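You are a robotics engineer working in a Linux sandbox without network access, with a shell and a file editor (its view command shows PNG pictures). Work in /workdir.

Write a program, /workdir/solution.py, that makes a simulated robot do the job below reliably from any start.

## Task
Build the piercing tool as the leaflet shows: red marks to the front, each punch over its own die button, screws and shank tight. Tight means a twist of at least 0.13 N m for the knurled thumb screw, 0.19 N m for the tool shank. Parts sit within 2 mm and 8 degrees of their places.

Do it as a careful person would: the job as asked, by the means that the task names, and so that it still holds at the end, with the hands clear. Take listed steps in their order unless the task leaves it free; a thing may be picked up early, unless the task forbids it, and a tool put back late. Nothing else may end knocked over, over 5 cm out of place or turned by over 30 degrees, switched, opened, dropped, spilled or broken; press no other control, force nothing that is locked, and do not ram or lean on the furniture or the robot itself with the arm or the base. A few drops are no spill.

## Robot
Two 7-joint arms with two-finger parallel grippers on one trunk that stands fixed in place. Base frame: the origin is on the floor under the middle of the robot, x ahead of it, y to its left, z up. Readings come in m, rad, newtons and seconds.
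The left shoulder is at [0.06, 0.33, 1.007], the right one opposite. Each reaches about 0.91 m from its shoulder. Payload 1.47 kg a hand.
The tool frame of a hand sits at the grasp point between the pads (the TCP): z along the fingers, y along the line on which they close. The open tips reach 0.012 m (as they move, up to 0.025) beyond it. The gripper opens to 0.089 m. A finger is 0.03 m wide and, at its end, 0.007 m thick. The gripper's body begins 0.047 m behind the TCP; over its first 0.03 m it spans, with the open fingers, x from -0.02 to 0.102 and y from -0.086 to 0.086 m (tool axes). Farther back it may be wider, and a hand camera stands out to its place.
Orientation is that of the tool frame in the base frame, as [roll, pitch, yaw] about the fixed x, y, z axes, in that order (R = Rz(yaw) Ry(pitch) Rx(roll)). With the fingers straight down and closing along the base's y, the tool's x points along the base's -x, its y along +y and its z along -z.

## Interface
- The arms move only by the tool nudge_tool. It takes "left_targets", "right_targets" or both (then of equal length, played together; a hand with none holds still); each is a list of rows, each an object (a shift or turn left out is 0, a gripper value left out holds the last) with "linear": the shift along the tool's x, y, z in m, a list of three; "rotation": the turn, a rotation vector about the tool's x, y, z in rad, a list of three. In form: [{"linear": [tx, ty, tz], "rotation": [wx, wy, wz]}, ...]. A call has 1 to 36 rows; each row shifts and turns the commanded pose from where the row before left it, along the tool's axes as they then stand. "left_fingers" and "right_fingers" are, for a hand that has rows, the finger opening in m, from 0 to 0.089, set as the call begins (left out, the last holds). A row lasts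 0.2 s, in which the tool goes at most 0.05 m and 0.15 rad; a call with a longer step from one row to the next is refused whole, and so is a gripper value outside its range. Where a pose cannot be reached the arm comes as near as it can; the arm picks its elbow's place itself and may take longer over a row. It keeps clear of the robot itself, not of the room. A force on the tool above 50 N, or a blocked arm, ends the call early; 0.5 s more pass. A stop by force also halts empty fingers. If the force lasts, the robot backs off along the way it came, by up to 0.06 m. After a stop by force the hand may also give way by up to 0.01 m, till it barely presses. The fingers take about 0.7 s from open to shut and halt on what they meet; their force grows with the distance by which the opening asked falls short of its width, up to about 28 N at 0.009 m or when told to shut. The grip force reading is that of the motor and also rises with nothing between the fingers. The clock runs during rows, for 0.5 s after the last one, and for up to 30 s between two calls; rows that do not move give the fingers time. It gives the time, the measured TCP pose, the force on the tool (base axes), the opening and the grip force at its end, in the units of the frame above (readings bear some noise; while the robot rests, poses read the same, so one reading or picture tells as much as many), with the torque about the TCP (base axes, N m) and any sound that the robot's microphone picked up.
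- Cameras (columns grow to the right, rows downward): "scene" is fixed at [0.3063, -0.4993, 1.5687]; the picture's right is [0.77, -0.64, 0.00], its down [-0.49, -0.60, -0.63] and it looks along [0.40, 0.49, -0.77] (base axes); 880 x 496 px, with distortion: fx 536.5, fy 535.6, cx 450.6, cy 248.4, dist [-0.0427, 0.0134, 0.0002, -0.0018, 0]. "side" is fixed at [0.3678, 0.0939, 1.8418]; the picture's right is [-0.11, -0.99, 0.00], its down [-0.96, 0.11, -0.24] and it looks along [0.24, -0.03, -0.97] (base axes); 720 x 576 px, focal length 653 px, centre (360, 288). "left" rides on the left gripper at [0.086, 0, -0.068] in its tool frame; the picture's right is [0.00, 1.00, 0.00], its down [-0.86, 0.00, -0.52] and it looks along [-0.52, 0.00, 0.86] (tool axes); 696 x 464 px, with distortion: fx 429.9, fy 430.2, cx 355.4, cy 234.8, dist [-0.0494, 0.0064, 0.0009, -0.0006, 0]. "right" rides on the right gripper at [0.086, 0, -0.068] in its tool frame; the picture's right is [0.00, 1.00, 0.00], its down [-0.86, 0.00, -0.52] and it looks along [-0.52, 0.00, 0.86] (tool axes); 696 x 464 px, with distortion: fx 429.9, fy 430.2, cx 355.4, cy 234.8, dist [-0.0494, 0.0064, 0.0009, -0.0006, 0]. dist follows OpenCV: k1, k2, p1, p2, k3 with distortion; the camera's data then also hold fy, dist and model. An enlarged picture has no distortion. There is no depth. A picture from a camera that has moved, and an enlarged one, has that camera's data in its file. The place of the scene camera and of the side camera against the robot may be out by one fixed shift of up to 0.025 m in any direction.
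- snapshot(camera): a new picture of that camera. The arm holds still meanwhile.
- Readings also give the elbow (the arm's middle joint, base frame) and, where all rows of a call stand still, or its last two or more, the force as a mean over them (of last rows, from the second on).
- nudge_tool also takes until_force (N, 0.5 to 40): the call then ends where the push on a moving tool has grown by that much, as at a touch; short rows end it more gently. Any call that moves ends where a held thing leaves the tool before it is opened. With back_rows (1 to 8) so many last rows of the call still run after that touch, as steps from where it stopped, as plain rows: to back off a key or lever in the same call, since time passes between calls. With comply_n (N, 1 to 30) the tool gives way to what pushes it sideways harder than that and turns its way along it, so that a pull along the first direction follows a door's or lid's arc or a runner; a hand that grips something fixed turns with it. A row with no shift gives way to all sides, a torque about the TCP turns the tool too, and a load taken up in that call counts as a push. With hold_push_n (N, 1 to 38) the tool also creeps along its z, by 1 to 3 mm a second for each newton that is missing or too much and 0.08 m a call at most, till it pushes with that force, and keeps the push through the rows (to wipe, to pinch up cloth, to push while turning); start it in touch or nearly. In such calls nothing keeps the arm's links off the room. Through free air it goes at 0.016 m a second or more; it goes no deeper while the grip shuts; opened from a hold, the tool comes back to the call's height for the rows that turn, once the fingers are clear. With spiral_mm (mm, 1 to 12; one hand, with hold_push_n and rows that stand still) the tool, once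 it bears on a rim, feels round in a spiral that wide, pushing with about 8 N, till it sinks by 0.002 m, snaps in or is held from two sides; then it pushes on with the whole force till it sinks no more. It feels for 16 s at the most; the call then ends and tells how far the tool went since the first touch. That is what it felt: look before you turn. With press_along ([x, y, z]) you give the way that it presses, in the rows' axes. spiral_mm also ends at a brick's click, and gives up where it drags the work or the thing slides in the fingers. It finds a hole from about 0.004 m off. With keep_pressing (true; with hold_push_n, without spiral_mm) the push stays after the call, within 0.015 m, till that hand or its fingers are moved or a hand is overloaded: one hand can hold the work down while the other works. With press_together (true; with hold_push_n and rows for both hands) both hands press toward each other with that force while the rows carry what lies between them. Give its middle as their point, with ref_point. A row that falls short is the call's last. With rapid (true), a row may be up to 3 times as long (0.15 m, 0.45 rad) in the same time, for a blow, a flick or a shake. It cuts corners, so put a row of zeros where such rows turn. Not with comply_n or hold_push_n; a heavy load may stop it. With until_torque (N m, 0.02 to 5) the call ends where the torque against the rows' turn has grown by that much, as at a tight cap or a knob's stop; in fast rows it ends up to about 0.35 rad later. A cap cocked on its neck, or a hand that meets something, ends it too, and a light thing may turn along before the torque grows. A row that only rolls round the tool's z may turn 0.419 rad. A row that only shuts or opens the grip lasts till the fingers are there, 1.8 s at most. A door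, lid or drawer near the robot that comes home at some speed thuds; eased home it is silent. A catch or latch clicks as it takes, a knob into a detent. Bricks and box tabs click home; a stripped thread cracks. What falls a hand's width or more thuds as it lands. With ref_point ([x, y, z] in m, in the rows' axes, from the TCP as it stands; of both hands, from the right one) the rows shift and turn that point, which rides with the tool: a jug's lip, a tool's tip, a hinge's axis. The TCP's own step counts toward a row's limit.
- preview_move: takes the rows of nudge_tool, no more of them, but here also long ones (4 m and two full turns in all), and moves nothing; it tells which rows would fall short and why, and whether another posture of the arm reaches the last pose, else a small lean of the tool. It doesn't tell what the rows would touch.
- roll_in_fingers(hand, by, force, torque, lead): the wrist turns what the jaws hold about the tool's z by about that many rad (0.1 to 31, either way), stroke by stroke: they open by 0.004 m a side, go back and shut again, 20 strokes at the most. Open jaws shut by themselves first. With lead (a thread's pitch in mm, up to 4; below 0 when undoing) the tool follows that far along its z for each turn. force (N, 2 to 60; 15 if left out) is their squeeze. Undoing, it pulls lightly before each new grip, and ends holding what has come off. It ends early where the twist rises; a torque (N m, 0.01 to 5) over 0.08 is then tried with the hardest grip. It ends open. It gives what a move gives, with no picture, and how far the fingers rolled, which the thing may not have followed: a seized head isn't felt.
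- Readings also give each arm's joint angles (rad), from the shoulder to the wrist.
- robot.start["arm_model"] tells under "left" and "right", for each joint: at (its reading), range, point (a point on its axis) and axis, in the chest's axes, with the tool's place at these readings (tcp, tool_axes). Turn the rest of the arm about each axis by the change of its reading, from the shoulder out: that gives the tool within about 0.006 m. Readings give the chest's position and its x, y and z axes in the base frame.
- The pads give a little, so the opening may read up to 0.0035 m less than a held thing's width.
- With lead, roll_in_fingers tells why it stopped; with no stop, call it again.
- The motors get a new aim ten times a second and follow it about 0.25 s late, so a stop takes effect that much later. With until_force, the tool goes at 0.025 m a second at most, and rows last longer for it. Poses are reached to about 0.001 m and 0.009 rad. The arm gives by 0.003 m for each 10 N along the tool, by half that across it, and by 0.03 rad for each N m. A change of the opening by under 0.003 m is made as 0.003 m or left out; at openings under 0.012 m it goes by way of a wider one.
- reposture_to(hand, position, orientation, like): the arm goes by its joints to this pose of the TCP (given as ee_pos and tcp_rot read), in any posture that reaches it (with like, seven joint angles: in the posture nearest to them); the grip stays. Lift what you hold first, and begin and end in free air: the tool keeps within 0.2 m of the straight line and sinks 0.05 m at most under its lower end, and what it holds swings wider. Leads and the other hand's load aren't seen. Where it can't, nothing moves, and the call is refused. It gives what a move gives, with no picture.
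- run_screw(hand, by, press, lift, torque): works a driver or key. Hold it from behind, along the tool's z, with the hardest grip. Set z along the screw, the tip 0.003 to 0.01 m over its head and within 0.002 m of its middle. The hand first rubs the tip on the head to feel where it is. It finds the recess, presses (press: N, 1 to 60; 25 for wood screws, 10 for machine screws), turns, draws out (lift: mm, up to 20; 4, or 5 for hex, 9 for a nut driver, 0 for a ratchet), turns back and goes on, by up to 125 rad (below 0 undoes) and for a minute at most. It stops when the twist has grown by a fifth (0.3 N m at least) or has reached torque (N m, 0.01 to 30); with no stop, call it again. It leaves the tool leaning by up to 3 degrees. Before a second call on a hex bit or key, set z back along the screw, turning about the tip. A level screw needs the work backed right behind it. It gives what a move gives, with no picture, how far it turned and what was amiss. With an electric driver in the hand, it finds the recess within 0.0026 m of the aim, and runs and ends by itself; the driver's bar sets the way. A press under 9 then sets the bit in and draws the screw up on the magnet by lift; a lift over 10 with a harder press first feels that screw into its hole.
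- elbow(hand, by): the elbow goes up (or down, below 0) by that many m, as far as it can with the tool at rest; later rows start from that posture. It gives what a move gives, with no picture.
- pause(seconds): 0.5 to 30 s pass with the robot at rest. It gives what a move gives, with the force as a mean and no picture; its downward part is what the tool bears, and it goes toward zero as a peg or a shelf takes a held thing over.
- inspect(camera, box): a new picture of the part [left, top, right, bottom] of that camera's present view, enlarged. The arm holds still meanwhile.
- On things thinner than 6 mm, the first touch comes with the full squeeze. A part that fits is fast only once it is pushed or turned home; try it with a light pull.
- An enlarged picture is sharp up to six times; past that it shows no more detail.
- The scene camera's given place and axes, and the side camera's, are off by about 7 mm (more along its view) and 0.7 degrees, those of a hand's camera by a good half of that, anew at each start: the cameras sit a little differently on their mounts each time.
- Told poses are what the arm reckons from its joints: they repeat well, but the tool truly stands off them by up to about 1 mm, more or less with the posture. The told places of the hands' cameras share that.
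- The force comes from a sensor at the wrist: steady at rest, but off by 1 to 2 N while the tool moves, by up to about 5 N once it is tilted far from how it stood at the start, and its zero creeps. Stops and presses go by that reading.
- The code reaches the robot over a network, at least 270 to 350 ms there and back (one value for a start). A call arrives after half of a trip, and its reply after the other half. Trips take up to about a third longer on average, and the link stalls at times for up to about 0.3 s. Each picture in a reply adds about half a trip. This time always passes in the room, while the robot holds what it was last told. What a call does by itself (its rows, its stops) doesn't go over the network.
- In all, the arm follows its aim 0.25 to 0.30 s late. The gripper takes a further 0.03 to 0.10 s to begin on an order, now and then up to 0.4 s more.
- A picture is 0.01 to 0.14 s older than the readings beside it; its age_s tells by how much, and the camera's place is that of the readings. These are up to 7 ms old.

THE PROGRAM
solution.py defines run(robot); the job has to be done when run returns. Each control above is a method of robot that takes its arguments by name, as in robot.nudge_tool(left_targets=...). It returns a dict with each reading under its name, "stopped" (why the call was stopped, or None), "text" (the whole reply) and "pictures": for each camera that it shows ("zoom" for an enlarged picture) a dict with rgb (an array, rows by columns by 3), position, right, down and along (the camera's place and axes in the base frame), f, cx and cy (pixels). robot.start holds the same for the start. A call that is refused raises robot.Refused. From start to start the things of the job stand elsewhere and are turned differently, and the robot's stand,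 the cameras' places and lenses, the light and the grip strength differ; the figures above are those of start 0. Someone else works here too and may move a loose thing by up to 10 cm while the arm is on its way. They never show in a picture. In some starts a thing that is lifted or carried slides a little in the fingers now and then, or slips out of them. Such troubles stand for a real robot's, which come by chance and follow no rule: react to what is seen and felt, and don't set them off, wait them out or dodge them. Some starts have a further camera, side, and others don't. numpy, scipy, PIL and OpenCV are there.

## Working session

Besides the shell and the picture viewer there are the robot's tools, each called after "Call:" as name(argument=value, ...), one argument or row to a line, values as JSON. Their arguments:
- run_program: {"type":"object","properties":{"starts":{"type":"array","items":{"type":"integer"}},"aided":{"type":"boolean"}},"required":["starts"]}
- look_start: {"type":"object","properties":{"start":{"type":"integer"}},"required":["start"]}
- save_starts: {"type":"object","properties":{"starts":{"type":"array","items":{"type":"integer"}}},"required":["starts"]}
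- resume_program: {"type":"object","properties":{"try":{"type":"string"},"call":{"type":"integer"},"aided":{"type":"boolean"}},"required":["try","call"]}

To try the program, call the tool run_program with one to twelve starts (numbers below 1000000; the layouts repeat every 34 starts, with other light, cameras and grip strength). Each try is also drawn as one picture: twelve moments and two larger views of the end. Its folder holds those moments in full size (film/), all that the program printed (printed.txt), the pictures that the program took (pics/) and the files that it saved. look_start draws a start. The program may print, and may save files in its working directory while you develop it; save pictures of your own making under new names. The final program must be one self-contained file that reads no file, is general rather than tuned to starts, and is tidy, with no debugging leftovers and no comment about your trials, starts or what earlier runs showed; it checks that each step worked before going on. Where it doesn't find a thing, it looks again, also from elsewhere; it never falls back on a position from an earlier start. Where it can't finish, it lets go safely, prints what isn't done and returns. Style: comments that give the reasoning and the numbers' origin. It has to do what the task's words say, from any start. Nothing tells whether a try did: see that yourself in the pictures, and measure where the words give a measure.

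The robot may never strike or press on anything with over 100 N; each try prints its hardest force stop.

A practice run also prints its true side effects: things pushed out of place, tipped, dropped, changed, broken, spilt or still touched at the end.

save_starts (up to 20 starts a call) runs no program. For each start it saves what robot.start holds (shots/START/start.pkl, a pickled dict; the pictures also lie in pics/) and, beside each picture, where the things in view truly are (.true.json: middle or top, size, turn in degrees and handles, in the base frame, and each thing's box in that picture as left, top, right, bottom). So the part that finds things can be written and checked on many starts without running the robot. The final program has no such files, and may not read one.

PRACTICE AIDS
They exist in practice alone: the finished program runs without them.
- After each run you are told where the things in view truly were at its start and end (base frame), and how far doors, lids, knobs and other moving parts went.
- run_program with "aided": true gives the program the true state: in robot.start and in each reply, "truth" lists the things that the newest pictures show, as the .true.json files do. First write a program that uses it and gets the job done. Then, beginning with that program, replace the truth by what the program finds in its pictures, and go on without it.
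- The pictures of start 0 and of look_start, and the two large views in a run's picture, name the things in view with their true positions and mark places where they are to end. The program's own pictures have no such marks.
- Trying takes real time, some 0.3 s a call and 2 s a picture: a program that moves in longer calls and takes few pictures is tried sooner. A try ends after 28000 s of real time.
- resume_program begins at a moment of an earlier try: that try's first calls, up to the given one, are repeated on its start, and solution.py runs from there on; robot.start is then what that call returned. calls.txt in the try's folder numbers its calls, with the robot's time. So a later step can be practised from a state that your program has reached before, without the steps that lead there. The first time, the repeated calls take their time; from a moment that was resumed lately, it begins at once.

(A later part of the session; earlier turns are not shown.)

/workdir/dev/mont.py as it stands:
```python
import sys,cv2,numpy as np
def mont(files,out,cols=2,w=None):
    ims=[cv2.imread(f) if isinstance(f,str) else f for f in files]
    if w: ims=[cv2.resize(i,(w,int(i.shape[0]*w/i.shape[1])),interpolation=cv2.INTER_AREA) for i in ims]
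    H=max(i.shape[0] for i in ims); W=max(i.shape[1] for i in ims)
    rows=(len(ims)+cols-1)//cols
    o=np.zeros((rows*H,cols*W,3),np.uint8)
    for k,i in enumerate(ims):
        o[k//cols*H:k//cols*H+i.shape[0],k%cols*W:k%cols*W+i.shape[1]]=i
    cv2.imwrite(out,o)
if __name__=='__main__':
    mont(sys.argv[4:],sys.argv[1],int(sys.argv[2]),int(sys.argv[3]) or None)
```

```bash
cd /workdir; cat src/h_job.py
```

```text
# ---------------------------------------------------------------- the job
# Spots on the table (m, ahead and left of the base) from whose pictures each arm maps its side.
MAP_SPOTS = {'left': [(-0.07, 0.35), (0.11, 0.35), (0.13, 0.07), (-0.08, 0.07)],
             'right': [(-0.07, -0.27), (0.11, -0.23), (0, -0.05)]}


def centred(in_hand, shape):
    """A part's pose in the hand once the pads have closed: between them, and upright to their line."""
    up, middle = in_hand[:3, 2], carry(in_hand, shape.middle)
    in_hand = turned_about(in_hand, middle, np.cross(up, unit(up * [1, 0, 1])))
    return shifted(in_hand, -EY * in_hand[1, 3])


class Job:
    def __init__(self, robot):
        self.robot, self.scene = robot, Scene()
        self.arms = self.right, self.left = Arm(robot, 'right'), Arm(robot, 'left')
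        # arm: the one at work. held: the part that it holds, and in_hand: that part's pose in its tool frame.
        self.arm, self.held, self.in_hand = self.right, None, None
        # How much has gone wrong with the present part.
        self.troubles = 0

    # ---- getting about

    def hand_and_load(self, *gaps, slide=0.0):
        points = [hand_points(*gaps)]
        if self.held:
            points += [carry(self.in_hand, self.held.shape.skin - EZ * share * slide) for share in (0, 1)]
        return np.vstack(points)

    def travel(self, arm, goal, fingers=None):
        """Take a hand, and what it holds, over everything to a safe height above goal."""
        other = self.right if arm is self.left else self.left
        parking = goal is arm.park
        if not other.parked and not parking:
            self.travel(other, other.park)
        # There is room under a load for it to slide down in the fingers.
        points = self.hand_and_load(arm.gap, fingers or arm.gap, slide=SLIDE)
        skyline, self.arm = self.scene.skyline(self.held), arm
        rise = max(0, skyline.rise(goal, points, 12) + 12 * MM)
        goal = shifted(goal, EZ * rise)
        arm.tidy()
        path = arm.route(goal, skyline, points, rise)
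        if path is None:
            # Sort the arm's posture out where there is room to swing, and set out from there.
            note('no route', arm.joints, fs(goal))
            roomy = pose([0.55, 0.22 * arm.side, 1.02], arm.aim[:3, :3])
            if not arm.parked:
                arm.follow(arm.route(roomy, skyline, points) or arm.path_over(roomy, skyline, points))
            arm.straighten()
            path = arm.route(goal, skyline, points, rise)
            if path is None:
                raise Trouble(f'the {arm.name} hand has no way to get there')
        arm.parked = False
        # A small error in the aim's turn grows with the way, so a second move may be needed.
        if not arm.follow(path, fingers=fingers) and apart(arm.tool, goal)[0] > (20 if parking else 2) * MM:
            arm.move(goal)
        if arm.stopped or apart(arm.tool, goal)[0] > (20 if parking else 4) * MM:
            raise Trouble(f'the {arm.name} hand did not get where it should ({arm.stopped})')
        arm.parked = parking

    def withdraw(self, arm, clear_of):
        """Draw an empty hand up along its pads, that far, and on till it is above everything."""
        up = EZ - arm.tool[2, 1] * arm.tool[:3, 1]
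        clear = shifted(arm.aim, up * clear_of)
        high = shifted(clear, EZ * max(0, self.scene.skyline().rise(clear, hand_points(OPEN), 12) + 5 * MM))
        arm.follow(arm.path(arm.aim, clear, 0.5) + arm.path(clear, high) + [high])

    def view_from(self, arm, target, distance, swing=0, lean=31):
        """Point an empty hand's camera at target, or as near to it as the fence and the reach allow."""
        target = np.minimum(target, [np.inf, arm.fence - BULGE - 5 * MM, np.inf])
        for lean in range(lean, 80, 3):
            goal = arm.viewpoint(target, distance, swing * DEG, lean * DEG)
            if arm.spare_reach(goal) > 20 * MM:
                break
        self.travel(arm, goal, OPEN)

    # ---- taking stock

    def overlook(self, arm, spot):
        target = np.r_[spot, self.scene.table]
        self.view_from(arm, target, 0.38, -arm.bearing(target) / DEG, 38 if spot[0] > 0.75 else 31)
        view = arm.look()
        shift_to_pads(view)
        return view

    def survey(self):
        """Map the table with both hand cameras, and find out on the way just how these are mounted."""
        scene, views, bases = self.scene, [], []
        for arm in self.arms:
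            arm.straighten()
        # The base comes first, for it tells where the table lies.
        if not any(scene.find_base([self.overlook(self.right, (0.7, y))]) for y in (0.03, 0.17, -0.11, 0.1, -0.25)):
            raise Trouble('the base was not found')
        for arm in self.arms:
            arm.fence = scene.base.frame[1, 3] + FENCE
            wide, close = [self.overlook(arm, scene.base.frame[:2, 3] + spot) for spot in MAP_SPOTS[arm.name]], []
            for x, y, swing, lean in ((60, 0, 35, 31), (0, 25, 0, 55), (-60, 0, -30, 31), (0, -35, 0, 12)):
                target = carry(scene.base.frame, np.array([x * arm.side, y, 0]) * MM)
                self.view_from(arm, target, 0.27, swing * arm.side, lean)
                close.append(arm.look())
            arm.trim(wide + close)
            scene.base.frame = calibrate(close + wide[-1:], scene.base.frame)
            views += wide
            bases.append(scene.base.frame)
        scene.base.frame = changed(bases[0], difference(*bases) / 2)
        for arm, base in zip(self.arms, bases):
            arm.offsets['base'] = inverse(scene.base.frame) @ base
        scene.table = scene.base.frame[2, 3] - BASE_HEIGHT * MM
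        scene.find_plates(views, [part for part in scene.parts if part.is_plate])
        scene.find_tray(views)
        scene.find_fixtures(views)

    def find(self, part):
        """Look for a part: first where it was last known to be, then farther and farther from there."""
        scene = self.scene
        last = (scene.base if part.frame is None else part).middle[:2]
        spots = scene.base.frame[:2, 3] + (MAP_SPOTS['left'] + MAP_SPOTS['right'] + [(-0.12, 0.42), (-0.12, -0.42)])
        for spot in [last] + sorted(spots, key=lambda spot: np.linalg.norm(spot - last)):
            arm = min(self.arms, key=lambda arm: np.linalg.norm(spot - arm.shoulder[:2]) - 0.04 * (arm is self.arm))
            self.view_from(arm, np.r_[spot, scene.table], 0.33)
            view = arm.look()
            note('wide', spot, view=view)
            if part.on_tray:
                scene.find_tray([view])
            suspects, closer = scene.suspects(view, part), []
            while suspects and suspects[0][0] > 0.3 and len(closer) < 6:
                here = carry(suspects[0][1], part.shape.middle)
                near = [np.linalg.norm(carry(frame, part.shape.middle) - here) < 15 * MM for _, frame in suspects]
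                zoom = arm.look(carry(suspects[0][1], part.shape.hull), 20 * MM)
                closer.append(scene.rate([zoom], part, [match[1] for match in compress(suspects, near)], SEARCH[2:])[0])
                note('suspect', round(suspects[0][0], 2), round(closer[-1][0], 2), fs(closer[-1][1]), view=zoom, shape=part.shape, frame=closer[-1][1], hidden=scene.screens(part))
                suspects = list(compress(suspects, np.logical_not(near)))
            for score, frame in sorted(closer, key=lambda match: -match[0])[:2]:
                if score > 0.45 and self.make_sure(part, frame):
                    return
        part.frame = None
        raise Trouble('it was not found')

    def make_sure(self, part, frame):
        """Look at a suspect closely from three places, and tell which way up and round it lies."""
        scene, middle, views = self.scene, carry(frame, part.shape.middle), []
        arm = min(self.arms, key=lambda arm: np.linalg.norm(middle - arm.shoulder) - 0.04 * (arm is self.arm))
        for aside, lean in ((-0.07, 31), (0.07, 31), (0, 55)):
            self.view_from(arm, middle + aside * EY, 0.25 if part.is_plate else 0.2, 0, lean)
            views.append(arm.look(carry(frame, part.shape.hull), 15 * MM))
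        guesses = [frame]
        if not part.is_plate:
            guesses = [turned_about(frame, middle, flip * frame[:3, 0]) @ at_mm(yaw=roll * DEG)
                       for flip in (0, np.pi) for roll in np.arange(0, 360 / part.turns, 15)]
        score, frame = scene.rate(views, part, guesses, SEARCH[2:] + (0.2,))[0]
        for view in views: note('sure', round(score, 2), fs(frame), view=view, shape=part.shape, frame=frame, hidden=scene.screens(part))
        if score < 0.45:
            return False
        if not part.is_plate:
            frame = scene.settled(part, frame)
        part.fallen |= tilt_of(frame) > 30 * DEG
        if part.on_tray and part.frame is not None and apart(frame, part.frame)[0] > 4 * MM:
            part.on_tray = False
        part.frame = frame
        return True

    # ---- taking a part

    def rise_over(self, part, tool, gap):
        """How far a hand must rise from that pose to be well clear of the part."""
        top = carry(part.frame, part.shape.hull)[:, 2].max()
        return max(top - carry(tool, hand_points(gap))[:, 2].min(), 0) + 12 * MM

    def sight(self, part, arm, slack):
        """Measure a part that should be where it was last seen, to within slack."""
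        hidden = self.scene.screens(part)
        view = arm.look(carry(part.frame, part.shape.hull), 12 * MM)
        doubt = (3 * MM,) * 3 + (2 * DEG,) * 3 if part.is_plate else (
            3 * MM, 3 * MM, 0.7 * MM, 0.3 * DEG, 0.3 * DEG, 2 * DEG)
        doubt = spread_about(part.frame, part.shape.middle, doubt)
        frame = fit([view], part.shape, part.frame, SEARCH[2:] + (0.2,), doubt, hidden).frame
        score = likeness([view], part.shape, frame, hidden, 0.1)
        note('seen', ds(part.frame, frame), round(score, 2), view=view, shape=part.shape, frame=frame, hidden=hidden)
        # A part in plain view scores 0.7 to 0.9. After a search it is known to be there, however it is lit.
        if score < (0.25 if self.troubles else 0.45) or apart(part.frame, frame)[0] > slack:
            raise Trouble('it is not where it was')
        part.frame = frame

    def reach_for(self, part, arm, tool, gap):
        """Bring the open hand to that pose in the part's frame, with two looks on the way down."""
        self.travel(arm, part.frame @ tool, OPEN)
        self.sight(part, arm, 8 * MM)
        # The pads keep their distance from a tilted part if they come down in their own plane.
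        goal = part.frame @ tool
        up = EZ - goal[2, 1] * goal[:3, 1]
        rise = up / up[2] * self.rise_over(part, goal, gap)
        arm.set_fingers(gap)
        arm.move(shifted(goal, rise), 0.6)
        self.sight(part, arm, 5 * MM)
        goal = part.frame @ tool
        near = shifted(goal, 0.8 * rise)
        if arm.follow([near] + arm.path(near, goal) + [goal], until_force=8) and apart(arm.tool, goal)[0] > 3 * MM:
            raise Trouble('something is in the way of the fingers')
        note('down', ds(goal, arm.tool), arm.force, arm.stopped and arm.stopped[:20])

    def take(self, part, plan):
        arm = plan.arm
        self.reach_for(part, arm, plan.tool, plan.width + 2 * ROOM)
        in_hand = centred(inverse(arm.tool) @ part.frame, part.shape)
        arm.set_fingers(0)
        note('shut', arm.force, arm.gap)
        if abs(arm.gap - plan.width) > 2.5 * MM:
            raise Trouble('the fingers did not close on it as they should')
        arm.load, self.held, self.in_hand, part.on_tray = arm.gap, part, in_hand, False
        if arm.lift(25 * MM, until_force=25):
            raise Trouble('it is caught on something')

    def let_go(self, arm, frame):
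        """Open the fingers a little, leaving the part at frame, and draw the hand up."""
        part, width = self.held, arm.load
        arm.load, self.held, part.frame = None, None, frame
        # Openings under 12 mm would go by way of a wider one.
        arm.set_fingers(max(width + 2 * RELEASE, 13 * MM))
        self.withdraw(arm, self.rise_over(part, arm.tool, width))

    def measure_held(self, arm, view):
        """Find the held part in a picture. It may have slid down between the pads, or swung about them."""
        part, hidden = self.held, self.scene.screens(self.held)
        was = view.tool @ self.in_hand
        pinch = carry(view.tool, EZ * (tip_reach(arm.gap) - 4 * MM))
        doubt = spread_in(self.in_hand, (1 * MM, 0.5 * MM, 1 * MM, 0.3 * DEG, 2 * DEG, 0.5 * DEG))

        def merit(found):
            """A change has to show plainly, all the more if it is not straight down."""
            shift = carry(found.frame, part.shape.middle) - carry(was, part.shape.middle)
            changed_ = np.linalg.norm(shift) > 1.7 * MM or apart(was, found.frame)[1] > 3 * DEG
            return found.support - 0.07 * changed_ - min(40 * np.hypot(*shift[:2]), 0.1)
        starts = [(slide, 0, SEARCH[4:]) for slide in np.arange(0, SLIDE + 3 * MM, 3 * MM)]
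        starts += product((0, 6 * MM, 12 * MM), np.array([0, -7, 7, -15, 15]) * DEG, [SEARCH[1:]])
        found = max((fit([view], part.shape, shifted(turned_about(was, pinch, swing * view.tool[:3, 1]), -EZ * slide),
                         blurs + (0.2,), doubt, hidden) for slide, swing, blurs in starts), key=merit)
        note('held', ds(was, found.frame), round(found.support, 2), view=view, shape=part.shape, frame=found.frame, hidden=hidden)
        if found.support < 0.3:
            raise Trouble('it cannot be made out between the fingers')
        part.frame, self.in_hand = found.frame, inverse(view.tool) @ found.frame

    # ---- moving it to a better place

    def set_down(self, part, plan):
        arm, place = plan.arm, plan.place.frame
        self.travel(arm, place @ inverse(self.in_hand))
        with suppress(Trouble):
            self.measure_held(arm, arm.look(carry(arm.tool @ self.in_hand, part.shape.hull), 25 * MM))
        goal = place @ inverse(self.in_hand)
        arm.move(shifted(goal, EZ * 30 * MM), 0.6)
        end = plan.drop if plan.drop > 0.5 * MM else -5 * MM
        heights = [*np.arange(26, 8, -4) * MM, *np.arange(8 * MM, end, -MM), end, end]
        arm.follow([shifted(goal, EZ * height) for height in heights], until_force=10)
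        rest = arm.tool @ self.in_hand
        note('set down', ds(place, rest), arm.force, arm.stopped and arm.stopped[:20])
        self.let_go(arm, shifted(rest, EZ * (place[2, 3] - rest[2, 3])))
        if rest[2, 3] > place[2, 3] + plan.drop + 4 * MM:
            raise Trouble('it came to rest on something')

    def push(self, part, plan):
        arm = plan.arm
        self.reach_for(part, arm, plan.tool, 0)
        path = [shifted(arm.aim, shift) for shift in plan.way[1:]]
        arm.follow(path + path[-1:], until_force=25)
        note('pushed', arm.force, arm.stopped)
        part.frame = plan.end
        # Back off before rising, so that the tips do not lift its edge.
        arm.move(shifted(arm.aim, 3 * MM * unit(plan.way[-2] - plan.way[-1])), until_force=10)
        self.withdraw(arm, 30 * MM)
        self.find(part)

    # ---- putting it in

    def line_up(self, part, plan):
        """Measure the held part and its guide in one picture; returns where its place then is."""
        arm, (goal, guide, entry, _) = plan.arm, plan.place
        mouth = carry(shifted(goal, EZ * entry), part.shape.hull * [1, 1, 0])
        view = arm.look(np.vstack([carry(arm.tool @ self.in_hand, part.shape.hull), mouth]),
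                        (50 if part.is_plate else 22) * MM)
        self.measure_held(arm, view)
        if np.any(apart(self.in_hand, inverse(plan.tool)) > (4 * MM, 5 * DEG)):
            raise Trouble('it has moved in the fingers')
        # What this picture does not tell is left as the arm has seen it before.
        doubt = (1 * MM, 1 * MM, 0.5 * MM, 1e-4, 1e-4, 0.3 * DEG)
        found = fit([view], guide.shape, guide.frame @ arm.offsets.setdefault(guide.name, pose()),
                    SEARCH[3:] + (0.2,), doubt, self.scene.solids(guide))
        if found.support > 0.4:
            arm.offsets[guide.name] = inverse(guide.frame) @ found.frame
        note('guide', ds(guide.frame, found.frame), round(found.support, 2), view=view, shape=guide.shape, frame=found.frame, hidden=self.scene.solids(guide))
        return guide.frame @ arm.offsets[guide.name] @ inverse(guide.frame) @ goal

    def insert(self, part, plan):
        arm, entry, relief = plan.arm, plan.place.entry, self.scene.relief(part)

        def height():
            return (arm.tool @ self.in_hand)[2, 3] - goal[2, 3]

        def hover(offset=pose()):
            tool = shifted(goal @ offset, EZ * (entry + 3 * MM)) @ inverse(self.in_hand)
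            arm.settle(tool, carry(self.in_hand, part.leading), 0.3 * MM,
                       lambda aside: relief.rise(aside, self.hand_and_load(arm.gap), 2) < 0)
        self.travel(arm, shifted(plan.place.frame, EZ * entry) @ inverse(self.in_hand))
        goal = self.line_up(part, plan)
        arm.move(shifted(goal, EZ * (entry + 10 * MM)) @ inverse(self.in_hand), 0.6)
        # The chamfers catch within about 1 mm. If two measured tries fail, try in a ring round
        # the spot; a profile that has fallen is tried a little turned, too.
        offsets = [at_mm(yaw=yaw * DEG) for yaw in (6, -6, 12, -12, 18, -18) if part.fallen and part.turns < ROUND]
        offsets += [pose(turn(bearing * DEG * EZ) @ EX * 1.4 * MM) for bearing in range(0, 360, 60)]
        for offset in [None, None] + offsets:
            if offset is None:
                hover()
                goal = self.line_up(part, plan)
                miss = carry(arm.tool @ self.in_hand, part.leading) - carry(goal, part.leading)
                note('miss', ds(goal, arm.tool @ self.in_hand))
                if np.hypot(*miss[:, :2].T).max() > 0.45 * MM:
                    hover()
            else:
                hover(offset)
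            # Slowly where it may meet something: at the mouth and at the bottom.
            end, heights = plan.drop if plan.drop > 0.5 * MM else -2 * MM, [height()]
            while heights[-1] > end:
                slow = heights[-1] > entry - 3 * MM or heights[-1] < end + 6 * MM
                heights.append(max(end, heights[-1] - (1.3 if slow else 4) * MM))
            arm.follow([shifted(arm.aim, EZ * (h - heights[0])) for h in heights[1:] + [end]], until_force=12)
            note('went to', ds(goal, arm.tool @ self.in_hand), arm.force, arm.stopped and arm.stopped[:20])
            if height() < max(plan.drop + 2 * MM, entry - 8 * MM):
                break
            arm.lift(entry + 3 * MM - height())
        else:
            raise Trouble('it does not go in')
        self.let_go(arm, goal)

    def locate(self, part, arm, heights=(0,)):
        """Where a picture shows a part that should be at its frame, or at one of these heights above it."""
        hidden = self.scene.screens(part)
        view = arm.look(carry(part.frame, part.shape.hull), 15 * MM + max(heights) / 3)
        doubt = (0.7 * MM, 0.7 * MM, 2 * MM, 0.3 * DEG, 0.3 * DEG, DEG)
        fits = [fit([view], part.shape, shifted(part.frame, EZ * height), SEARCH[3:] + (0.2,), doubt, hidden)
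                for height in heights]
        # A picture from above tells heights poorly, so another than the expected one has to show plainly.
        frame = turned_to_lines(view, part.shape, max(fits, key=lambda found: found.support + 0.1 * (found is fits[0])).frame)
        score = likeness([view], part.shape, frame, hidden, 0.1)
        note('placed', ds(part.frame, frame), round(score, 2), [round(f.support, 2) for f in fits[:5]], view=view, shape=part.shape, frame=frame, hidden=hidden)
        if score < 0.4 or np.hypot(*(frame - part.frame)[:2, 3]) > 2.5 * MM:
            raise Trouble('it is not seen in its seat')
        return frame

    def check_seated(self, part, arm):
        if self.locate(part, arm, np.arange(0, part.entry, 4 * MM))[2, 3] > part.frame[2, 3] + 2.5 * MM:
            raise Trouble('it has not gone right down')

    def square_up(self, part):
        """Feel that a button is right down, and turn it back under the fingertips if it spun as it dropped.

        Its flat leaves it about 10 degrees of play each way, which is more than the job allows.
        """
        arm, tool = Planner(self.arms, self.scene, part).touch()
        down = False
        for _ in range(7):
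            self.travel(arm, part.frame @ tool, 25 * MM)
            seen = self.locate(part, arm)
            error = wrap(yaw_of(seen) - yaw_of(part.frame))
            if down and abs(error) < 3.5 * DEG:
                return
            middle = pose([*seen[:2, 3], part.frame[2, 3]], part.frame[:3, :3])
            arm.move(middle @ at_mm(z=14) @ tool, fingers=0)
            # The last 4 mm press with about 4 N. The button follows two thirds of the turn.
            arm.follow([middle @ at_mm(z=z) @ tool for z in (10, 6, 3, 0, -2, -4, -4)]
                       + [middle @ at_mm(z=-4, yaw=-share * error) @ tool for share in (0.4, 0.8, 1.2, 1.5, 1.5)])
            down = abs((arm.tool @ inverse(tool) - middle)[2, 3]) < 2 * MM
            note('pressed', error / DEG, ds(middle, arm.tool @ inverse(tool)), arm.force)
            arm.lift(20 * MM)
        raise Trouble('it does not sit square in its seat')

    def tighten(self, part):
        """Run a threaded part down in strokes, till the wrist feels more than the twist asked for."""
        seat = shifted(self.scene.seat_of(part).frame, -EZ * part.thread)
        stroke = Planner(self.arms, self.scene, part).stroke(seat)
        arm, gap, firm = stroke.arm, stroke.width + 2 * ROOM, 0
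        note('strokes', stroke.cost, arm.name, stroke.angle / DEG, np.arcsin(stroke.tool[2, 0]) / DEG, stroke.tool[:3, 3] * 1e3)
        part.frame = pose(part.frame[:3, 3], seat[:3, :3])
        self.reach_for(part, arm, stroke.tool, gap)

        def swing(start, end, pace=1.0):
            """Poses between two angles, clockwise from the start of a stroke."""
            angles = start + (end - start) * np.r_[eased(abs(end - start) / 0.145 / pace), 1]
            return [pose(part.frame[:3, 3], turn(-angle * EZ) @ seat[:3, :3]) @ stroke.tool for angle in angles]
        # The threads are about five turns long.
        for count in range(int(8 * 2 * np.pi / stroke.angle)):
            arm.set_fingers(0)
            if abs(arm.gap - stroke.width) > 2.5 * MM:
                raise Trouble('the fingers did not close on it as they should')
            if firm == 2:
                # A stop by torque swings the hand back, so the last stroke has none, and lets go while it turns.
                arm.follow(swing(0, 0.85 * LAST_STROKE, 0.6))
                note('last stroke', arm.force, arm.torque)
                arm.follow(swing(0.85 * LAST_STROKE, LAST_STROKE, 0.3), fingers=gap)
                return self.withdraw(arm, self.rise_over(part, arm.tool, gap))
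            stop = arm.follow(swing(0, stroke.angle), until_torque=1.08 * part.twist)
            angle = np.pi / 2 - wrap(yaw_of(arm.tool @ inverse(seat @ stroke.tool)) + np.pi / 2)
            # The pull that ends on letting go shows where the axis truly is: the arm gives 0.15 mm for each newton.
            pull = arm.force
            arm.set_fingers(gap)
            note('stroke %d turned %.0f' % (count, angle / DEG), pull - arm.force, part.frame[:3, 3] * 1e3, stop and stop[:50])
            part.frame = shifted(part.frame, (pull - arm.force) * [0.07 * MM, 0.07 * MM, 0])
            arm.follow(swing(angle, 0))
            if stop or count % 3 == 2:
                with suppress(Trouble):
                    part.frame[2, 3] = max(self.locate(part, arm)[2, 3], seat[2, 3])
                arm.follow(swing(0, 0))
            # It is tight if it is right down and two strokes in a row have met the twist.
            firm = firm + 1 if 'torque' in (stop or '') and part.frame[2, 3] < seat[2, 3] + 2.5 * MM else 0
        raise Trouble('it does not get tight')

    # ---- the whole

    def plan(self, part, regrip=False):
        held = self.held and Grip(inverse(self.in_hand), self.arm.load, np.zeros(ROUND))
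        return Planner(self.arms, self.scene, part, held).next_move(regrip)

    def advance(self, part):
        """Make the next move with a part."""
        if not part.seated:
            # A grip that has failed twice is changed.
            plan = self.plan(part, regrip=self.troubles % 3 == 2)
            note(part.name, desc(plan, part))
            if isinstance(plan, Push):
                return self.push(part, plan)
            if not self.held:
                self.take(part, plan)
            if plan.place.guide is None:
                return self.set_down(part, plan)
            self.insert(part, plan)
            if plan.place.guide.name != part.guide:
                return
            if not part.shape.lines:
                self.check_seated(part, plan.arm)
            part.seated = True
        if part.shape.lines:
            self.square_up(part)
        if part.twist:
            self.tighten(part)
        part.done = True

    def take_stock(self, part):
        """After trouble: see whether the part is still in the hand, and else where it is."""
        arm = self.arm
        if self.held:
            part.frame, arm.load = arm.tool @ self.in_hand, None
            arm.set_fingers(0)
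            if arm.gap > 5 * MM:
                arm.load = arm.gap
                return
            self.held = None
        if not arm.parked:
            arm.set_fingers(max(arm.gap + 2 * RELEASE, 13 * MM))
            self.withdraw(arm, 30 * MM)
        self.find(part)
        part.seated = self.scene.is_seated(part)
        if part.seated:
            seat = self.scene.seat_of(part).frame
            part.frame = shifted(seat, EZ * np.clip(part.frame[2, 3] - seat[2, 3], -part.thread, 0))

    def fit_part(self, part):
        self.troubles, unsure = 0, part.frame is None
        for _ in range(16):
            try:
                if unsure:
                    self.take_stock(part)
                unsure = False
                self.advance(part)
            except (Trouble, self.robot.Refused) as trouble:
                print(f'{part.name}: {trouble}')
                note('TROUBLE', part.name, trouble)
                self.troubles, unsure = self.troubles + 1, True
            if part.done or self.troubles > 7:
                break
        return part.done

    def stand_clear(self):
        """Put down what is still held and take the hands away."""
        if self.held:
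            with suppress(Trouble, self.robot.Refused):
                plan = self.plan(self.held, regrip=True)
                (self.insert if plan.place.guide else self.set_down)(self.held, plan)
        with suppress(Trouble, self.robot.Refused):
            self.travel(self.arm, self.arm.park)


def run(robot):
    job = Job(robot)
    try:
        job.survey()
        # Each step rests on those before it, so the first that fails ends the work.
        all(job.fit_part(part) for part in job.scene.parts)
    except (Trouble, robot.Refused) as trouble:
        print(f'Stopped: {trouble}')
    job.stand_clear()
    undone = [part.name for part in job.scene.parts if not part.done]
    print('Not done: ' + ', '.join(undone) if undone else 'The piercing tool is built.')
```

```bash
cd /workdir; cat dev/h.py dev/e5.py dev/e13.py dev/e14.py dev/m38.py dev/common.py dev/build.sh dev/state.sh dev/sum.sh dev/ed.py
```

```text
# ---- development harness
import pickle,time,base64,zlib,traceback
np.set_printoptions(precision=2,suppress=True,linewidth=200)
def fs(f): return 'None' if f is None else '%s yaw %.2f tilt %.2f'%(np.round(f[:3,3]*1e3,1),yaw_of(f)/DEG,tilt_of(f)/DEG)
def ds(a,b):
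    d=difference(a,b); return '%s %s'%(np.round(d[:3]*1e3,2),np.round(d[3:]/DEG,2))
def desc(c,part):
    if c is None: return 'none'
    g=c.tool; take=part.frame@g; push=isinstance(c,Push); goal=c.end if push else c.place.frame; put=shifted(take,c.way[-1]) if push else goal@g; w=0 if push else c.width
    return '%s %.1f %s az%.0f l%.0f at %s w%.0f d%.1f spare %.0f %.0f tw %.0f %.0f to %s y%.0f'%('PUSH' if push else '',c.cost,c.arm.name[0],np.arctan2(g[0,1],-g[1,1])/DEG,np.arcsin(g[2,0])/DEG,np.round((g@[0,0,tip_reach(w),1])[:3]*1e3).astype(int),w*1e3,0 if push else c.drop*1e3,c.arm.spare_reach(take)*1e3,c.arm.spare_reach(put)*1e3,c.arm.twist(take)/DEG,c.arm.twist(put)/DEG,np.round(goal[:3,3]*1e3).astype(int),wrap(yaw_of(goal)/DEG+90,360))
class Proxy:
    def __init__(s,robot,n=0): s.r=robot; s.n=n; s.start=robot.start; s.Refused=robot.Refused; s.last=robot.start; s.truth={}
    def __getattr__(s,k):
        f=getattr(s.r,k)
        def call(**kw):
            s.n+=1; r=f(**kw); s.last=r
            h=kw.get('hand') or ('left' if 'left_targets' in kw else 'right' if 'right_targets' in kw else None)
            if h:
                t=' | '.join(l for l in r['text'].split('\n') if not l.startswith(('left_','right_','time','chest','truth')) and 'joints allow' not in l)[:260]
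                print(s.n,r['time'],k[:5],h[0],len(kw.get(h+'_targets',[])),{a:b for a,b in kw.items() if not a.endswith('targets') and a not in('position','orientation','like','hand')},np.round(np.array(r[h+'_ee_pos'])*1e3,1),np.array(r[h+'_joint angles']),'F',np.array(r[h+'_wrist_force']),'T',np.array(r[h+'_ft_torque']),'gap',r[h+'_finger_gap'],t,file=TRACE,flush=True)
            for t in r.get('truth') or []: s.truth[t['name']]=t
            return r
        return call
DEV={}; TRACE=open('trace.txt','w')
LOG=open('log.txt','w')
def note(*a,view=None,shape=None,frame=None,hidden=()):
    r=DEV['r']; print(r.n,*a,file=LOG,flush=True)
    if view is not None:
        im=view.rgb[...,::-1].astype(np.uint8).copy()
        if shape is not None:
            pts,ac,f,w,_=measure_edges(view,shape,frame,0.3*MM,list(hidden)+view.fingers)
            for p,ww in zip(view.project(pts),w):
                cv2.circle(im,(int(p[0]*16),int(p[1]*16)),16,(0,int(255*min(1,ww*2)),int(255*max(0,1-ww*2))),-1,cv2.LINE_AA,4)
        cv2.putText(im,'%d %s'%(r.n,a[0]),(4,18),0,0.6,(0,255,255),2)
        cv2.imwrite('n%04d_%s.jpg'%(r.n,a[0].split()[0]),im)
def snapshot_state(job):
    st={'things':{n:{k:v for k,v in vars(t).items() if k not in ('shape','grips','side_grips','thread','name','seat','guide','entry','drop','turns','twist','leading')} for n,t in job.scene.things.items()},
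        'scene':{k:v for k,v in vars(job.scene).items() if k not in('things','parts','base')},
        'arms':[{k:v for k,v in vars(a).items() if k not in('robot','wide_view')} for a in job.arms],
        'pics':[{'f':a.wide_view.focal[0],'fy':a.wide_view.focal[1],'cx':a.wide_view.centre[0]+.5,'cy':a.wide_view.centre[1]+.5,'dist':a.wide_view.lens} for a in job.arms],
        'job':{k:v for k,v in vars(job).items() if k not in('robot','scene','arms','left','right','held','arm') and not callable(v)},'arm':job.arm.name,
        'held':job.held and job.held.name,'n':job.robot.n}
    pickle.dump(st,open('state_%04d.pkl'%job.robot.n,'wb'))
def make_job(robot):
    if 'STATE' not in globals():
        DEV['r']=Proxy(robot); return Job(DEV['r'])
    st=pickle.loads(zlib.decompress(base64.b64decode(STATE))); r=DEV['r']=Proxy(robot,st['n'])
    job=Job.__new__(Job); job.robot=r; job.scene=Scene(); vars(job.scene).update(st['scene']); vars(job).update(st['job'])
    for n,d in st['things'].items(): vars(job.scene.things[n]).update(d)
    job.arms=[]
    for d,p in zip(st['arms'],st['pics']):
        a=Arm.__new__(Arm); a.bias=np.zeros(6); a.load=None; a.offsets={}; vars(a).update(d); a.robot=r; p['rgb']=np.zeros((a.size[1],a.size[0],3)); a.wide_view=View(p,a.tool,a.mount,a.gap); job.arms.append(a)
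    job.arms.sort(key=lambda a:a.side); job.right,job.left=job.arms
    for a in job.arms:
        if 'fence' not in vars(a): a.fence=0.55
    job.arm=job.left if st.get('arm')=='left' else job.right; job.troubles=0; job.held=job.scene.things.get(st['held']); return job
_look=Arm.look
VIEWS=[]
def look(self,*a,**k):
    v=_look(self,*a,**k)
    VIEWS.append(dict(n=self.robot.n,arm=self.name,tool=v.tool,mount=self.mount.copy(),told=self.told_mount,gap=v.gap,in_hand=DEV['job'].in_hand if 'job' in DEV else None,held=DEV['job'].held and DEV['job'].held.name,focal=v.focal,centre=v.centre,lens=v.lens,
        things={n:None if t.frame is None else t.frame.copy() for n,t in DEV['job'].scene.things.items()} if 'job' in DEV else None))
    return v
Arm.look=look
def guarded(body):
    def run(robot):
        job=DEV['job']=make_job(robot)
        try: body(job)
        except Exception: note(traceback.format_exc()); print(traceback.format_exc()[-600:])
        pickle.dump(VIEWS,open('views.pkl','wb')); note('END')
    return run
CHAOS={'arm':False,'rng':np.random.default_rng(1)}
_follow=Arm.follow
def follow(self,poses,fingers=None,**o):
    if CHAOS['arm'] and self.load and len(poses)>8 and not o:
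        CHAOS['arm']=False; k=int(CHAOS['rng'].integers(2,len(poses)-2)); load=self.load
        _follow(self,poses[:k]); self.load=None
        _follow(self,poses[k:k+2],fingers=max(load+8*MM,0.013)); note('DROP at',k,len(poses),fs(self.tool))
        self.load=load; return _follow(self,[self.aim],fingers=0)
    return _follow(self,poses,fingers,**o)
Arm.follow=follow
def truth_note(job,name):
    t=job.robot.truth.get(name.replace('left ','').replace('right ','')) or job.robot.truth.get(name)
    note('truth',name,t and (t['centre'],t['yaw'],t['tilt']))
@guarded
def run(job):
    if job.scene.base.frame is None:
        job.survey()
        for th in job.scene.things.values():
            if th.name not in TRAY_PLACES: note(th.name,fs(th.frame))
        for a in job.arms: note(a.name,ds(a.told_mount,a.mount))
    for part in job.scene.parts:
        if part.done: continue
        snapshot_state(job)
        if not job.fit_part(part): break
    snapshot_state(job); job.stand_clear(); print('undone',[p.name for p in job.scene.parts if not p.done][:2])
@guarded
def run(job):
    job.survey(); sc=job.scene; snapshot_state(job)
    CHAOS['rng']=np.random.default_rng(int(sc.things['tray'].frame[0,3]*1e5))
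    def sweep(tag):
        for arm in job.arms:
            for spot in MAP_SPOTS[arm.name][-3:]:
                job.view_from(arm,np.r_[sc.base.frame[:2,3]+spot,sc.table],0.33); note('sweep',view=arm.look())
        pickle.dump(job.robot.truth,open('truth_%d.pkl'%job.robot.n,'wb'))
    for part in sc.parts:
        if part.is_plate: continue
        part.guide='base'
        try:
            plan=job.plan(part); job.take(part,plan); CHAOS['arm']=True
            job.travel(plan.arm,shifted(plan.place.frame,EZ*plan.place.entry)@inverse(job.in_hand))
        except Trouble as e: note(part.name,e)
        CHAOS['arm']=False; job.held=None; job.arm.load=None; part.frame=None; part.on_tray=False
        job.arm.set_fingers(OPEN); job.withdraw(job.arm,0.03)
    sweep(0); snapshot_state(job); job.stand_clear()
SPOTS={35:dict(dowel=(729,-29,786),sq_b=(605,-172,773),ob_b=(576,-186,772),tr_b=(603,-190,770),spring=(768,-75,752),sq_p=(630,-260,770),ob_p=(571,21,746),tr_p=(666,-201,771),screw=(645,-128,748),shank=(737,-254,775)),
       41:dict(dowel=(618,9,744),ro_b=(610,-152,770),sq_b=(652,-22,748),ob_b=(633,-7,748),tr_b=(737,-152,748),ro_p=(692,22,769),sq_p=(756,-101,746),tr_p=(718,-119,746),screw=(759,-468,748),shank=(742,-243,775),spring=(797,-212,776))}
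@guarded
def run(job):
    for name,p in SPOTS[START].items():
        middle=np.array(p)*MM; arm=job.right; r=(12 if name.endswith('_b') else 30)*MM
        pts=middle+r*np.vstack([np.eye(3),-np.eye(3)])*[1,1,0.4]
        for aside,lean in ((-0.09,31),(0.09,31),(0,60)):
            try: job.view_from(arm,middle+aside*EY,0.2,0,lean)
            except Trouble as e: note(name,e); continue
            note(name,view=arm.look(pts,15*MM))
    snapshot_state(job)
exec(open('/workdir/dev/common.py').read())
start=int(sys.argv[1]); run0='runs/038_start%d'%start; run=glob.glob('runs/0[34][90]_start%d'%start)[0]
exec(open('/workdir/dev/e14.py').read().split('@guarded')[0])
n=sorted(glob.glob(run0+'/state_*.pkl'))[-1][-8:-4]; job=load_job(run0,int(n)); sc=job.scene
T=pickle.load(open(glob.glob(run0+'/truth_*.pkl')[0],'rb'))
V=loadviews(run0); wide=[V[k] for k in sorted(V)[-6:]]; Z=loadviews(run); zs=sorted(Z)
NAME=dict(dowel='left dowel pin',spring='left die spring',screw='left thumb screw',shank='tool shank')
for k,kk in zip(('ro','sq','ob','tr'),STATIONS): NAME[k+'_b']=kk+' die button'; NAME[k+'_p']=kk+' punch'
others=np.array(list(SPOTS[start].values()))*MM; ims=[]
for i,(key,p) in enumerate(SPOTS[start].items()):
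    if len(sys.argv)>2 and not any(a in key for a in sys.argv[2:]): continue
    part=sc.things[NAME[key]]; p=np.array(p)*MM; zooms=[Z[k] for k in zs[3*i:3*i+3]]; t=time.time()
    w=min((wide[0],wide[2]),key=lambda v:np.linalg.norm(v.project(p)-[348,200]))
    sus=sc.suspects(w,part); cl=[]
    for s,f in sus:
        m=carry(f,part.shape.middle)
        if all(np.linalg.norm(m-o[1])>0.015 for o in cl): cl.append((s,m))
    near=[f for s,f in sus if np.linalg.norm(carry(f,part.shape.middle)-p)<0.015]
    false=[(float(round(s,2)),np.round(m*1e3).astype(int).tolist()) for s,m in cl if np.linalg.norm(others-m,axis=1).min()>0.035]
    if not near: print(key,'NOT SUSPECTED',false[:3]); near=[shifted(part.posture(90),p-carry(part.posture(90),part.shape.middle))]; sus=[(0,near[0])]
    s0=max(s for s,f in sus if np.linalg.norm(carry(f,part.shape.middle)-p)<0.015)
    s1,f=sc.identify(zooms[:1],part,near[0])
    _rate=sc.rate; L=[]
    def rate(*a): L[:]=_rate(*a); return L
    sc.rate=rate; s2,f=sc.identify(zooms,part,f); del sc.rate
    alt=max([s for s,g in L if g[:3,2]@f[:3,2]<0],default=0); alt2=max([s for s,g in L if g[:3,2]@f[:3,2]>0 and abs(wrap(difference(f,g)[5],2*np.pi/part.turns))>12*DEG],default=0)
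    tr=T.get(part.name.replace('left ',''))
    print('%-7s %.2f %.2f %.2f flip %.2f roll %.2f'%(key,s0,s1,s2,alt,alt2),np.round((carry(f,part.shape.middle)-p)*1e3,1),'tilt %.0f yaw %.0f'%(tilt_of(f)/DEG,yaw_of(f)/DEG),tr and (tr['tilt'],tr['yaw']),'rank',sum(s>s0 for s,_ in false),false[:2],'%.0fs'%(time.time()-t))
    cv2.imwrite('v/z%d_%d.png'%(start,i),draw(zooms[2],[(part.shape,f,sc.screens(part))])); ims.append('v/z%d_%d.png'%(start,i))
os.system('python3 dev/mont.py v/z%d.png 4 480 '%start+' '.join(ims))
import sys,glob,pickle,json,os,time
src=''.join(open(f).read() for f in sorted(glob.glob('/workdir/src/[a-z]_*.py')))
exec(compile(src,'solution_src','exec'))
sys.path.insert(0,'/workdir/dev')
from mont import mont
np.set_printoptions(precision=3,suppress=True,linewidth=160)
def campose(p):
    u,_,vt=np.linalg.svd(np.stack([p['right'],p['down'],p['along']],1)); return pose(p['position'],u@vt)
def draw(view,items,scale=1):
    im=view.rgb[...,::-1].astype(np.uint8).copy()
    if scale!=1: im=cv2.resize(im,None,fx=scale,fy=scale,interpolation=cv2.INTER_CUBIC)
    for it in items:
        shape,frame=it[:2]; hid=it[2] if len(it)>2 else ()
        pts,ac,f,w,_=measure_edges(view,shape,frame,0.4*MM,list(hid)+(view.fingers if shape is not PADS else []))
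        if len(pts)==0: continue
        for p,ww in zip(view.project(pts),w):
            q=((p+0.5)*scale-0.5)*16
            cv2.circle(im,(int(q[0]),int(q[1])),14,(0,int(255*min(1,ww*2)),int(255*max(0,1-ww*2))),-1,cv2.LINE_AA,4)
    return im
def loadpics(run):
    out=[]
    for f in sorted(glob.glob(run+'/pics/*.png')):
        p=json.load(open(f[:-4]+'.json')); p['rgb']=cv2.imread(f)[...,::-1].copy(); p['file']=os.path.basename(f); out.append(p)
    return out
def asview(d):
    v=View.__new__(View); v.__dict__.update(d); return v
def rectify(v,frame,xr,yr,ppm=4,grid=10,gamma=1):
    xs=np.arange(xr[0],xr[1],1/ppm); ys=np.arange(yr[1],yr[0],-1/ppm)
    X,Y=np.meshgrid(xs,ys); P=carry(frame,np.stack([X,Y,0*X],-1)*MM)
    im=(255*(sample(v.rgb,v.project(P))/255)**gamma)[...,::-1].astype(np.uint8).copy(); o=im.copy()
    for x in range(int(np.ceil(xr[0]/grid))*grid,int(xr[1]),grid):
        u=int((x-xr[0])*ppm); cv2.line(o,(u,0),(u,9999),(0,255,255) if x else (0,0,255),1)
    for y in range(int(np.ceil(yr[0]/grid))*grid,int(yr[1]),grid):
        u=int((yr[1]-y)*ppm); cv2.line(o,(0,u),(9999,u),(0,255,255) if y else (0,0,255),1)
    im=cv2.addWeighted(im,0.78,o,0.22,0)
    for x in range(int(np.ceil(xr[0]/grid/2))*grid*2,int(xr[1]),2*grid): cv2.putText(im,str(x),(int((x-xr[0])*ppm),12),0,0.4,(0,0,255),1)
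    for y in range(int(np.ceil(yr[0]/grid/2))*grid*2,int(yr[1]),2*grid): cv2.putText(im,str(y),(0,int((yr[1]-y)*ppm)),0,0.4,(0,0,255),1)
    return im
def loadlog(run):
    log,truth=pickle.load(open(run+'/log.pkl','rb')); out=[]; mounts={}
    for name,tag,d in log:
        v=asview(d); v.rgb=v.rgb.astype(np.float32); v.tone=np.log(cv2.GaussianBlur(v.rgb,(0,0),0.8)+25); v.fingers=[q.moved(v.tool) for q in finger_solids(v.gap)]
        v.told=v.mount.copy(); v.mount=mounts.setdefault(name,v.mount.copy()); v.arm=name; v.tag=tag; out.append(v)
    return out,truth
def fs(f): return '%s yaw %.2f tilt %.2f'%(np.round(f[:3,3]*1e3,1),yaw_of(f)/DEG,tilt_of(f)/DEG)
def ds(a,b):
    d=inverse(a)@b; return '%s %s'%(np.round(d[:3,3]*1e3,2),np.round(turn_vector(d[:3,:3])/DEG,2))
def load_job(run,n):
    g=dict(globals()); import io,builtins,base64,zlib
    h=open('/workdir/dev/h.py').read().replace("open('trace.txt','w')","sys.stdout").replace("open('log.txt','w')","sys.stdout")
    exec(compile(h,'h','exec'),globals())
    globals()['STATE']=base64.b64encode(zlib.compress(open(f'{run}/state_{n:04d}.pkl','rb').read()))
    class R: start={}; Refused=Exception
    return make_job(R())
def loadviews(run):
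    """Views of a harness run by call number, with .things (frames known at that time)."""
    vs=pickle.load(open(run+'/views.pkl','rb')); files=sorted(glob.glob(run+'/pics/*.png'),key=lambda f:int(os.path.basename(f).split('_')[0]))
    files=[f for f in files if not os.path.basename(f).startswith('000')][-len(vs):]
    class L(dict):
        def __getitem__(s,n):
            d,f=dict.__getitem__(s,n); p=json.load(open(f[:-4]+'.json')); p['rgb']=cv2.imread(f)[...,::-1].copy()
            v=View(p,d['tool'],d['mount'],d['gap']); v.things=d['things']; v.arm=d['arm']; assert abs(v.focal[0]-d['focal'][0])<1,(f,n); return v
    return L({d['n']:(d,f) for d,f in zip(vs,files)})
def survey_views(run):
    """(first views, {arm: (wide, close)}) of a survey, with trimmed tool poses and the told mounts."""
    V=loadviews(run); ns=sorted(V); vs=[V[n] for n in ns]; raw=[dict.__getitem__(V,n)[0] for n in ns]
    st=pickle.load(open(sorted(glob.glob(run+'/state_*.pkl'))[0],'rb')); arms={a['name']:a for a in st['arms']}
    first=[v for v in vs if v.things['base'] is None]; out={}; k=len(first)
    for name,nw in (('right',len(MAP_SPOTS['right'])),('left',len(MAP_SPOTS['left']))):
        mine=vs[k:k+nw+4]; mount=mine[0].mount.copy()
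        for v,d in zip(mine,raw[k:]):
            v.tool=v.tool@d['told']@inverse(arms[name]['told_mount']); v.mount=mount
        out[name]=(mine[:nw],mine[nw:]); k+=nw+4
    return first,out
#!/bin/bash
# usage: build.sh [extra files]; concatenates the sources into solution.py
cd /workdir; cat src/[a-z]_*.py "$@" > solution.py; python3 -m py_compile solution.py && rm -rf __pycache__; date
#!/bin/bash
# usage: state.sh RUN N  -> dev/st.py
cd /workdir; python3 -c "
import sys,zlib,base64
print('STATE=',base64.b64encode(zlib.compress(open('$1/state_%04d.pkl'%$2,'rb').read())))" > dev/st.py
#!/bin/bash
# usage: sum.sh RUN  -> plans, troubles and odd calls of a harness run
cd /workdir; d=$(ls -d runs/$1* | tail -1); echo $d
grep -E "^[0-9]+ ((left|right|round|square|oblong|triangular|packing|die|stripper|punch|backing|tool) [a-z ]+ (PUSH)? ?[0-9]|TROUBLE|strokes|no route|pressed|pushed|set down|last stroke|Traceback|END)" $d/log.txt | cut -c1-${2:-150}
grep -E "blocked|force on the tool|left the tool|thud|crack|slid" $d/trace.txt | sed -E 's/\[[^]]*\]//g' | cut -c1-220 | head -${3:-12}
tail -1 $d/trace.txt | cut -c1-12
def sub(f,a,b,n=1):
    f='/workdir/'+f; s=open(f).read(); assert s.count(a)>=1,(f,a); open(f,'w').write(s.replace(a,b,n))
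def between(f,a,b,new):
    f='/workdir/'+f; s=open(f).read(); i=s.index(a); j=s.index(b,i); open(f,'w').write(s[:i]+new+s[j:])
```

```bash
cd /workdir; export OMP_NUM_THREADS=1; (python3 dev/m38.py 35 spring shank screw > /tmp/a35.txt 2>&1 &) ; python3 dev/m38.py 41 spring shank screw; sleep 5; cat /tmp/a35.txt; python3 dev/mont.py v/t.png 3 640 v/z35_4.png v/z35_8.png v/z35_9.png v/z41_8.png v/z41_9.png v/z41_10.png
```

```text
screw   0.76 0.72 0.71 flip 0.46 roll 0.00 [-2.2  0.6 -0.2] tilt 89 yaw 169 None rank 0 [(0.38, [497, -143, 749]), (0.35, [742, -290, 772])] 7s
shank NOT SUSPECTED [(0.48, [681, -63, 774]), (0.42, [578, -8, 776]), (0.35, [585, -35, 776])]
shank   0.00 0.45 0.48 flip 0.34 roll 0.00 [-2.2  3.9  0. ] tilt 91 yaw -57 None rank 16 [(0.48, [681, -63, 774]), (0.42, [578, -8, 776])] 8s
spring  0.63 0.70 0.82 flip 0.81 roll 0.00 [-20.8  18.6  15. ] tilt 180 yaw 178 (0, -112.0) rank 0 [(0.24, [755, -199, 791]), (0.11, [729, -430, 767])] 8s
spring  0.25 0.47 0.51 flip 0.50 roll 0.00 [-10.3 -10.9  13.8] tilt 180 yaw 180 (90, -42.0) rank 8 [(0.71, [759, -189, 776]), (0.57, [763, -173, 776])] 8s
screw   0.35 0.48 0.45 flip 0.42 roll 0.00 [-6.3  6.4 17.4] tilt 180 yaw 180 None rank 2 [(0.53, [497, -140, 748]), (0.38, [549, -502, 765])] 7s
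shank NOT SUSPECTED [(0.41, [682, -58, 773]), (0.36, [672, -70, 782]), (0.35, [727, -172, 775])]
shank   0.00 0.50 0.28 flip 0.25 roll 0.00 [41.6 37.8  8.5] tilt 179 yaw 178 None rank 8 [(0.41, [682, -58, 773]), (0.36, [672, -70, 782])] 8s
```

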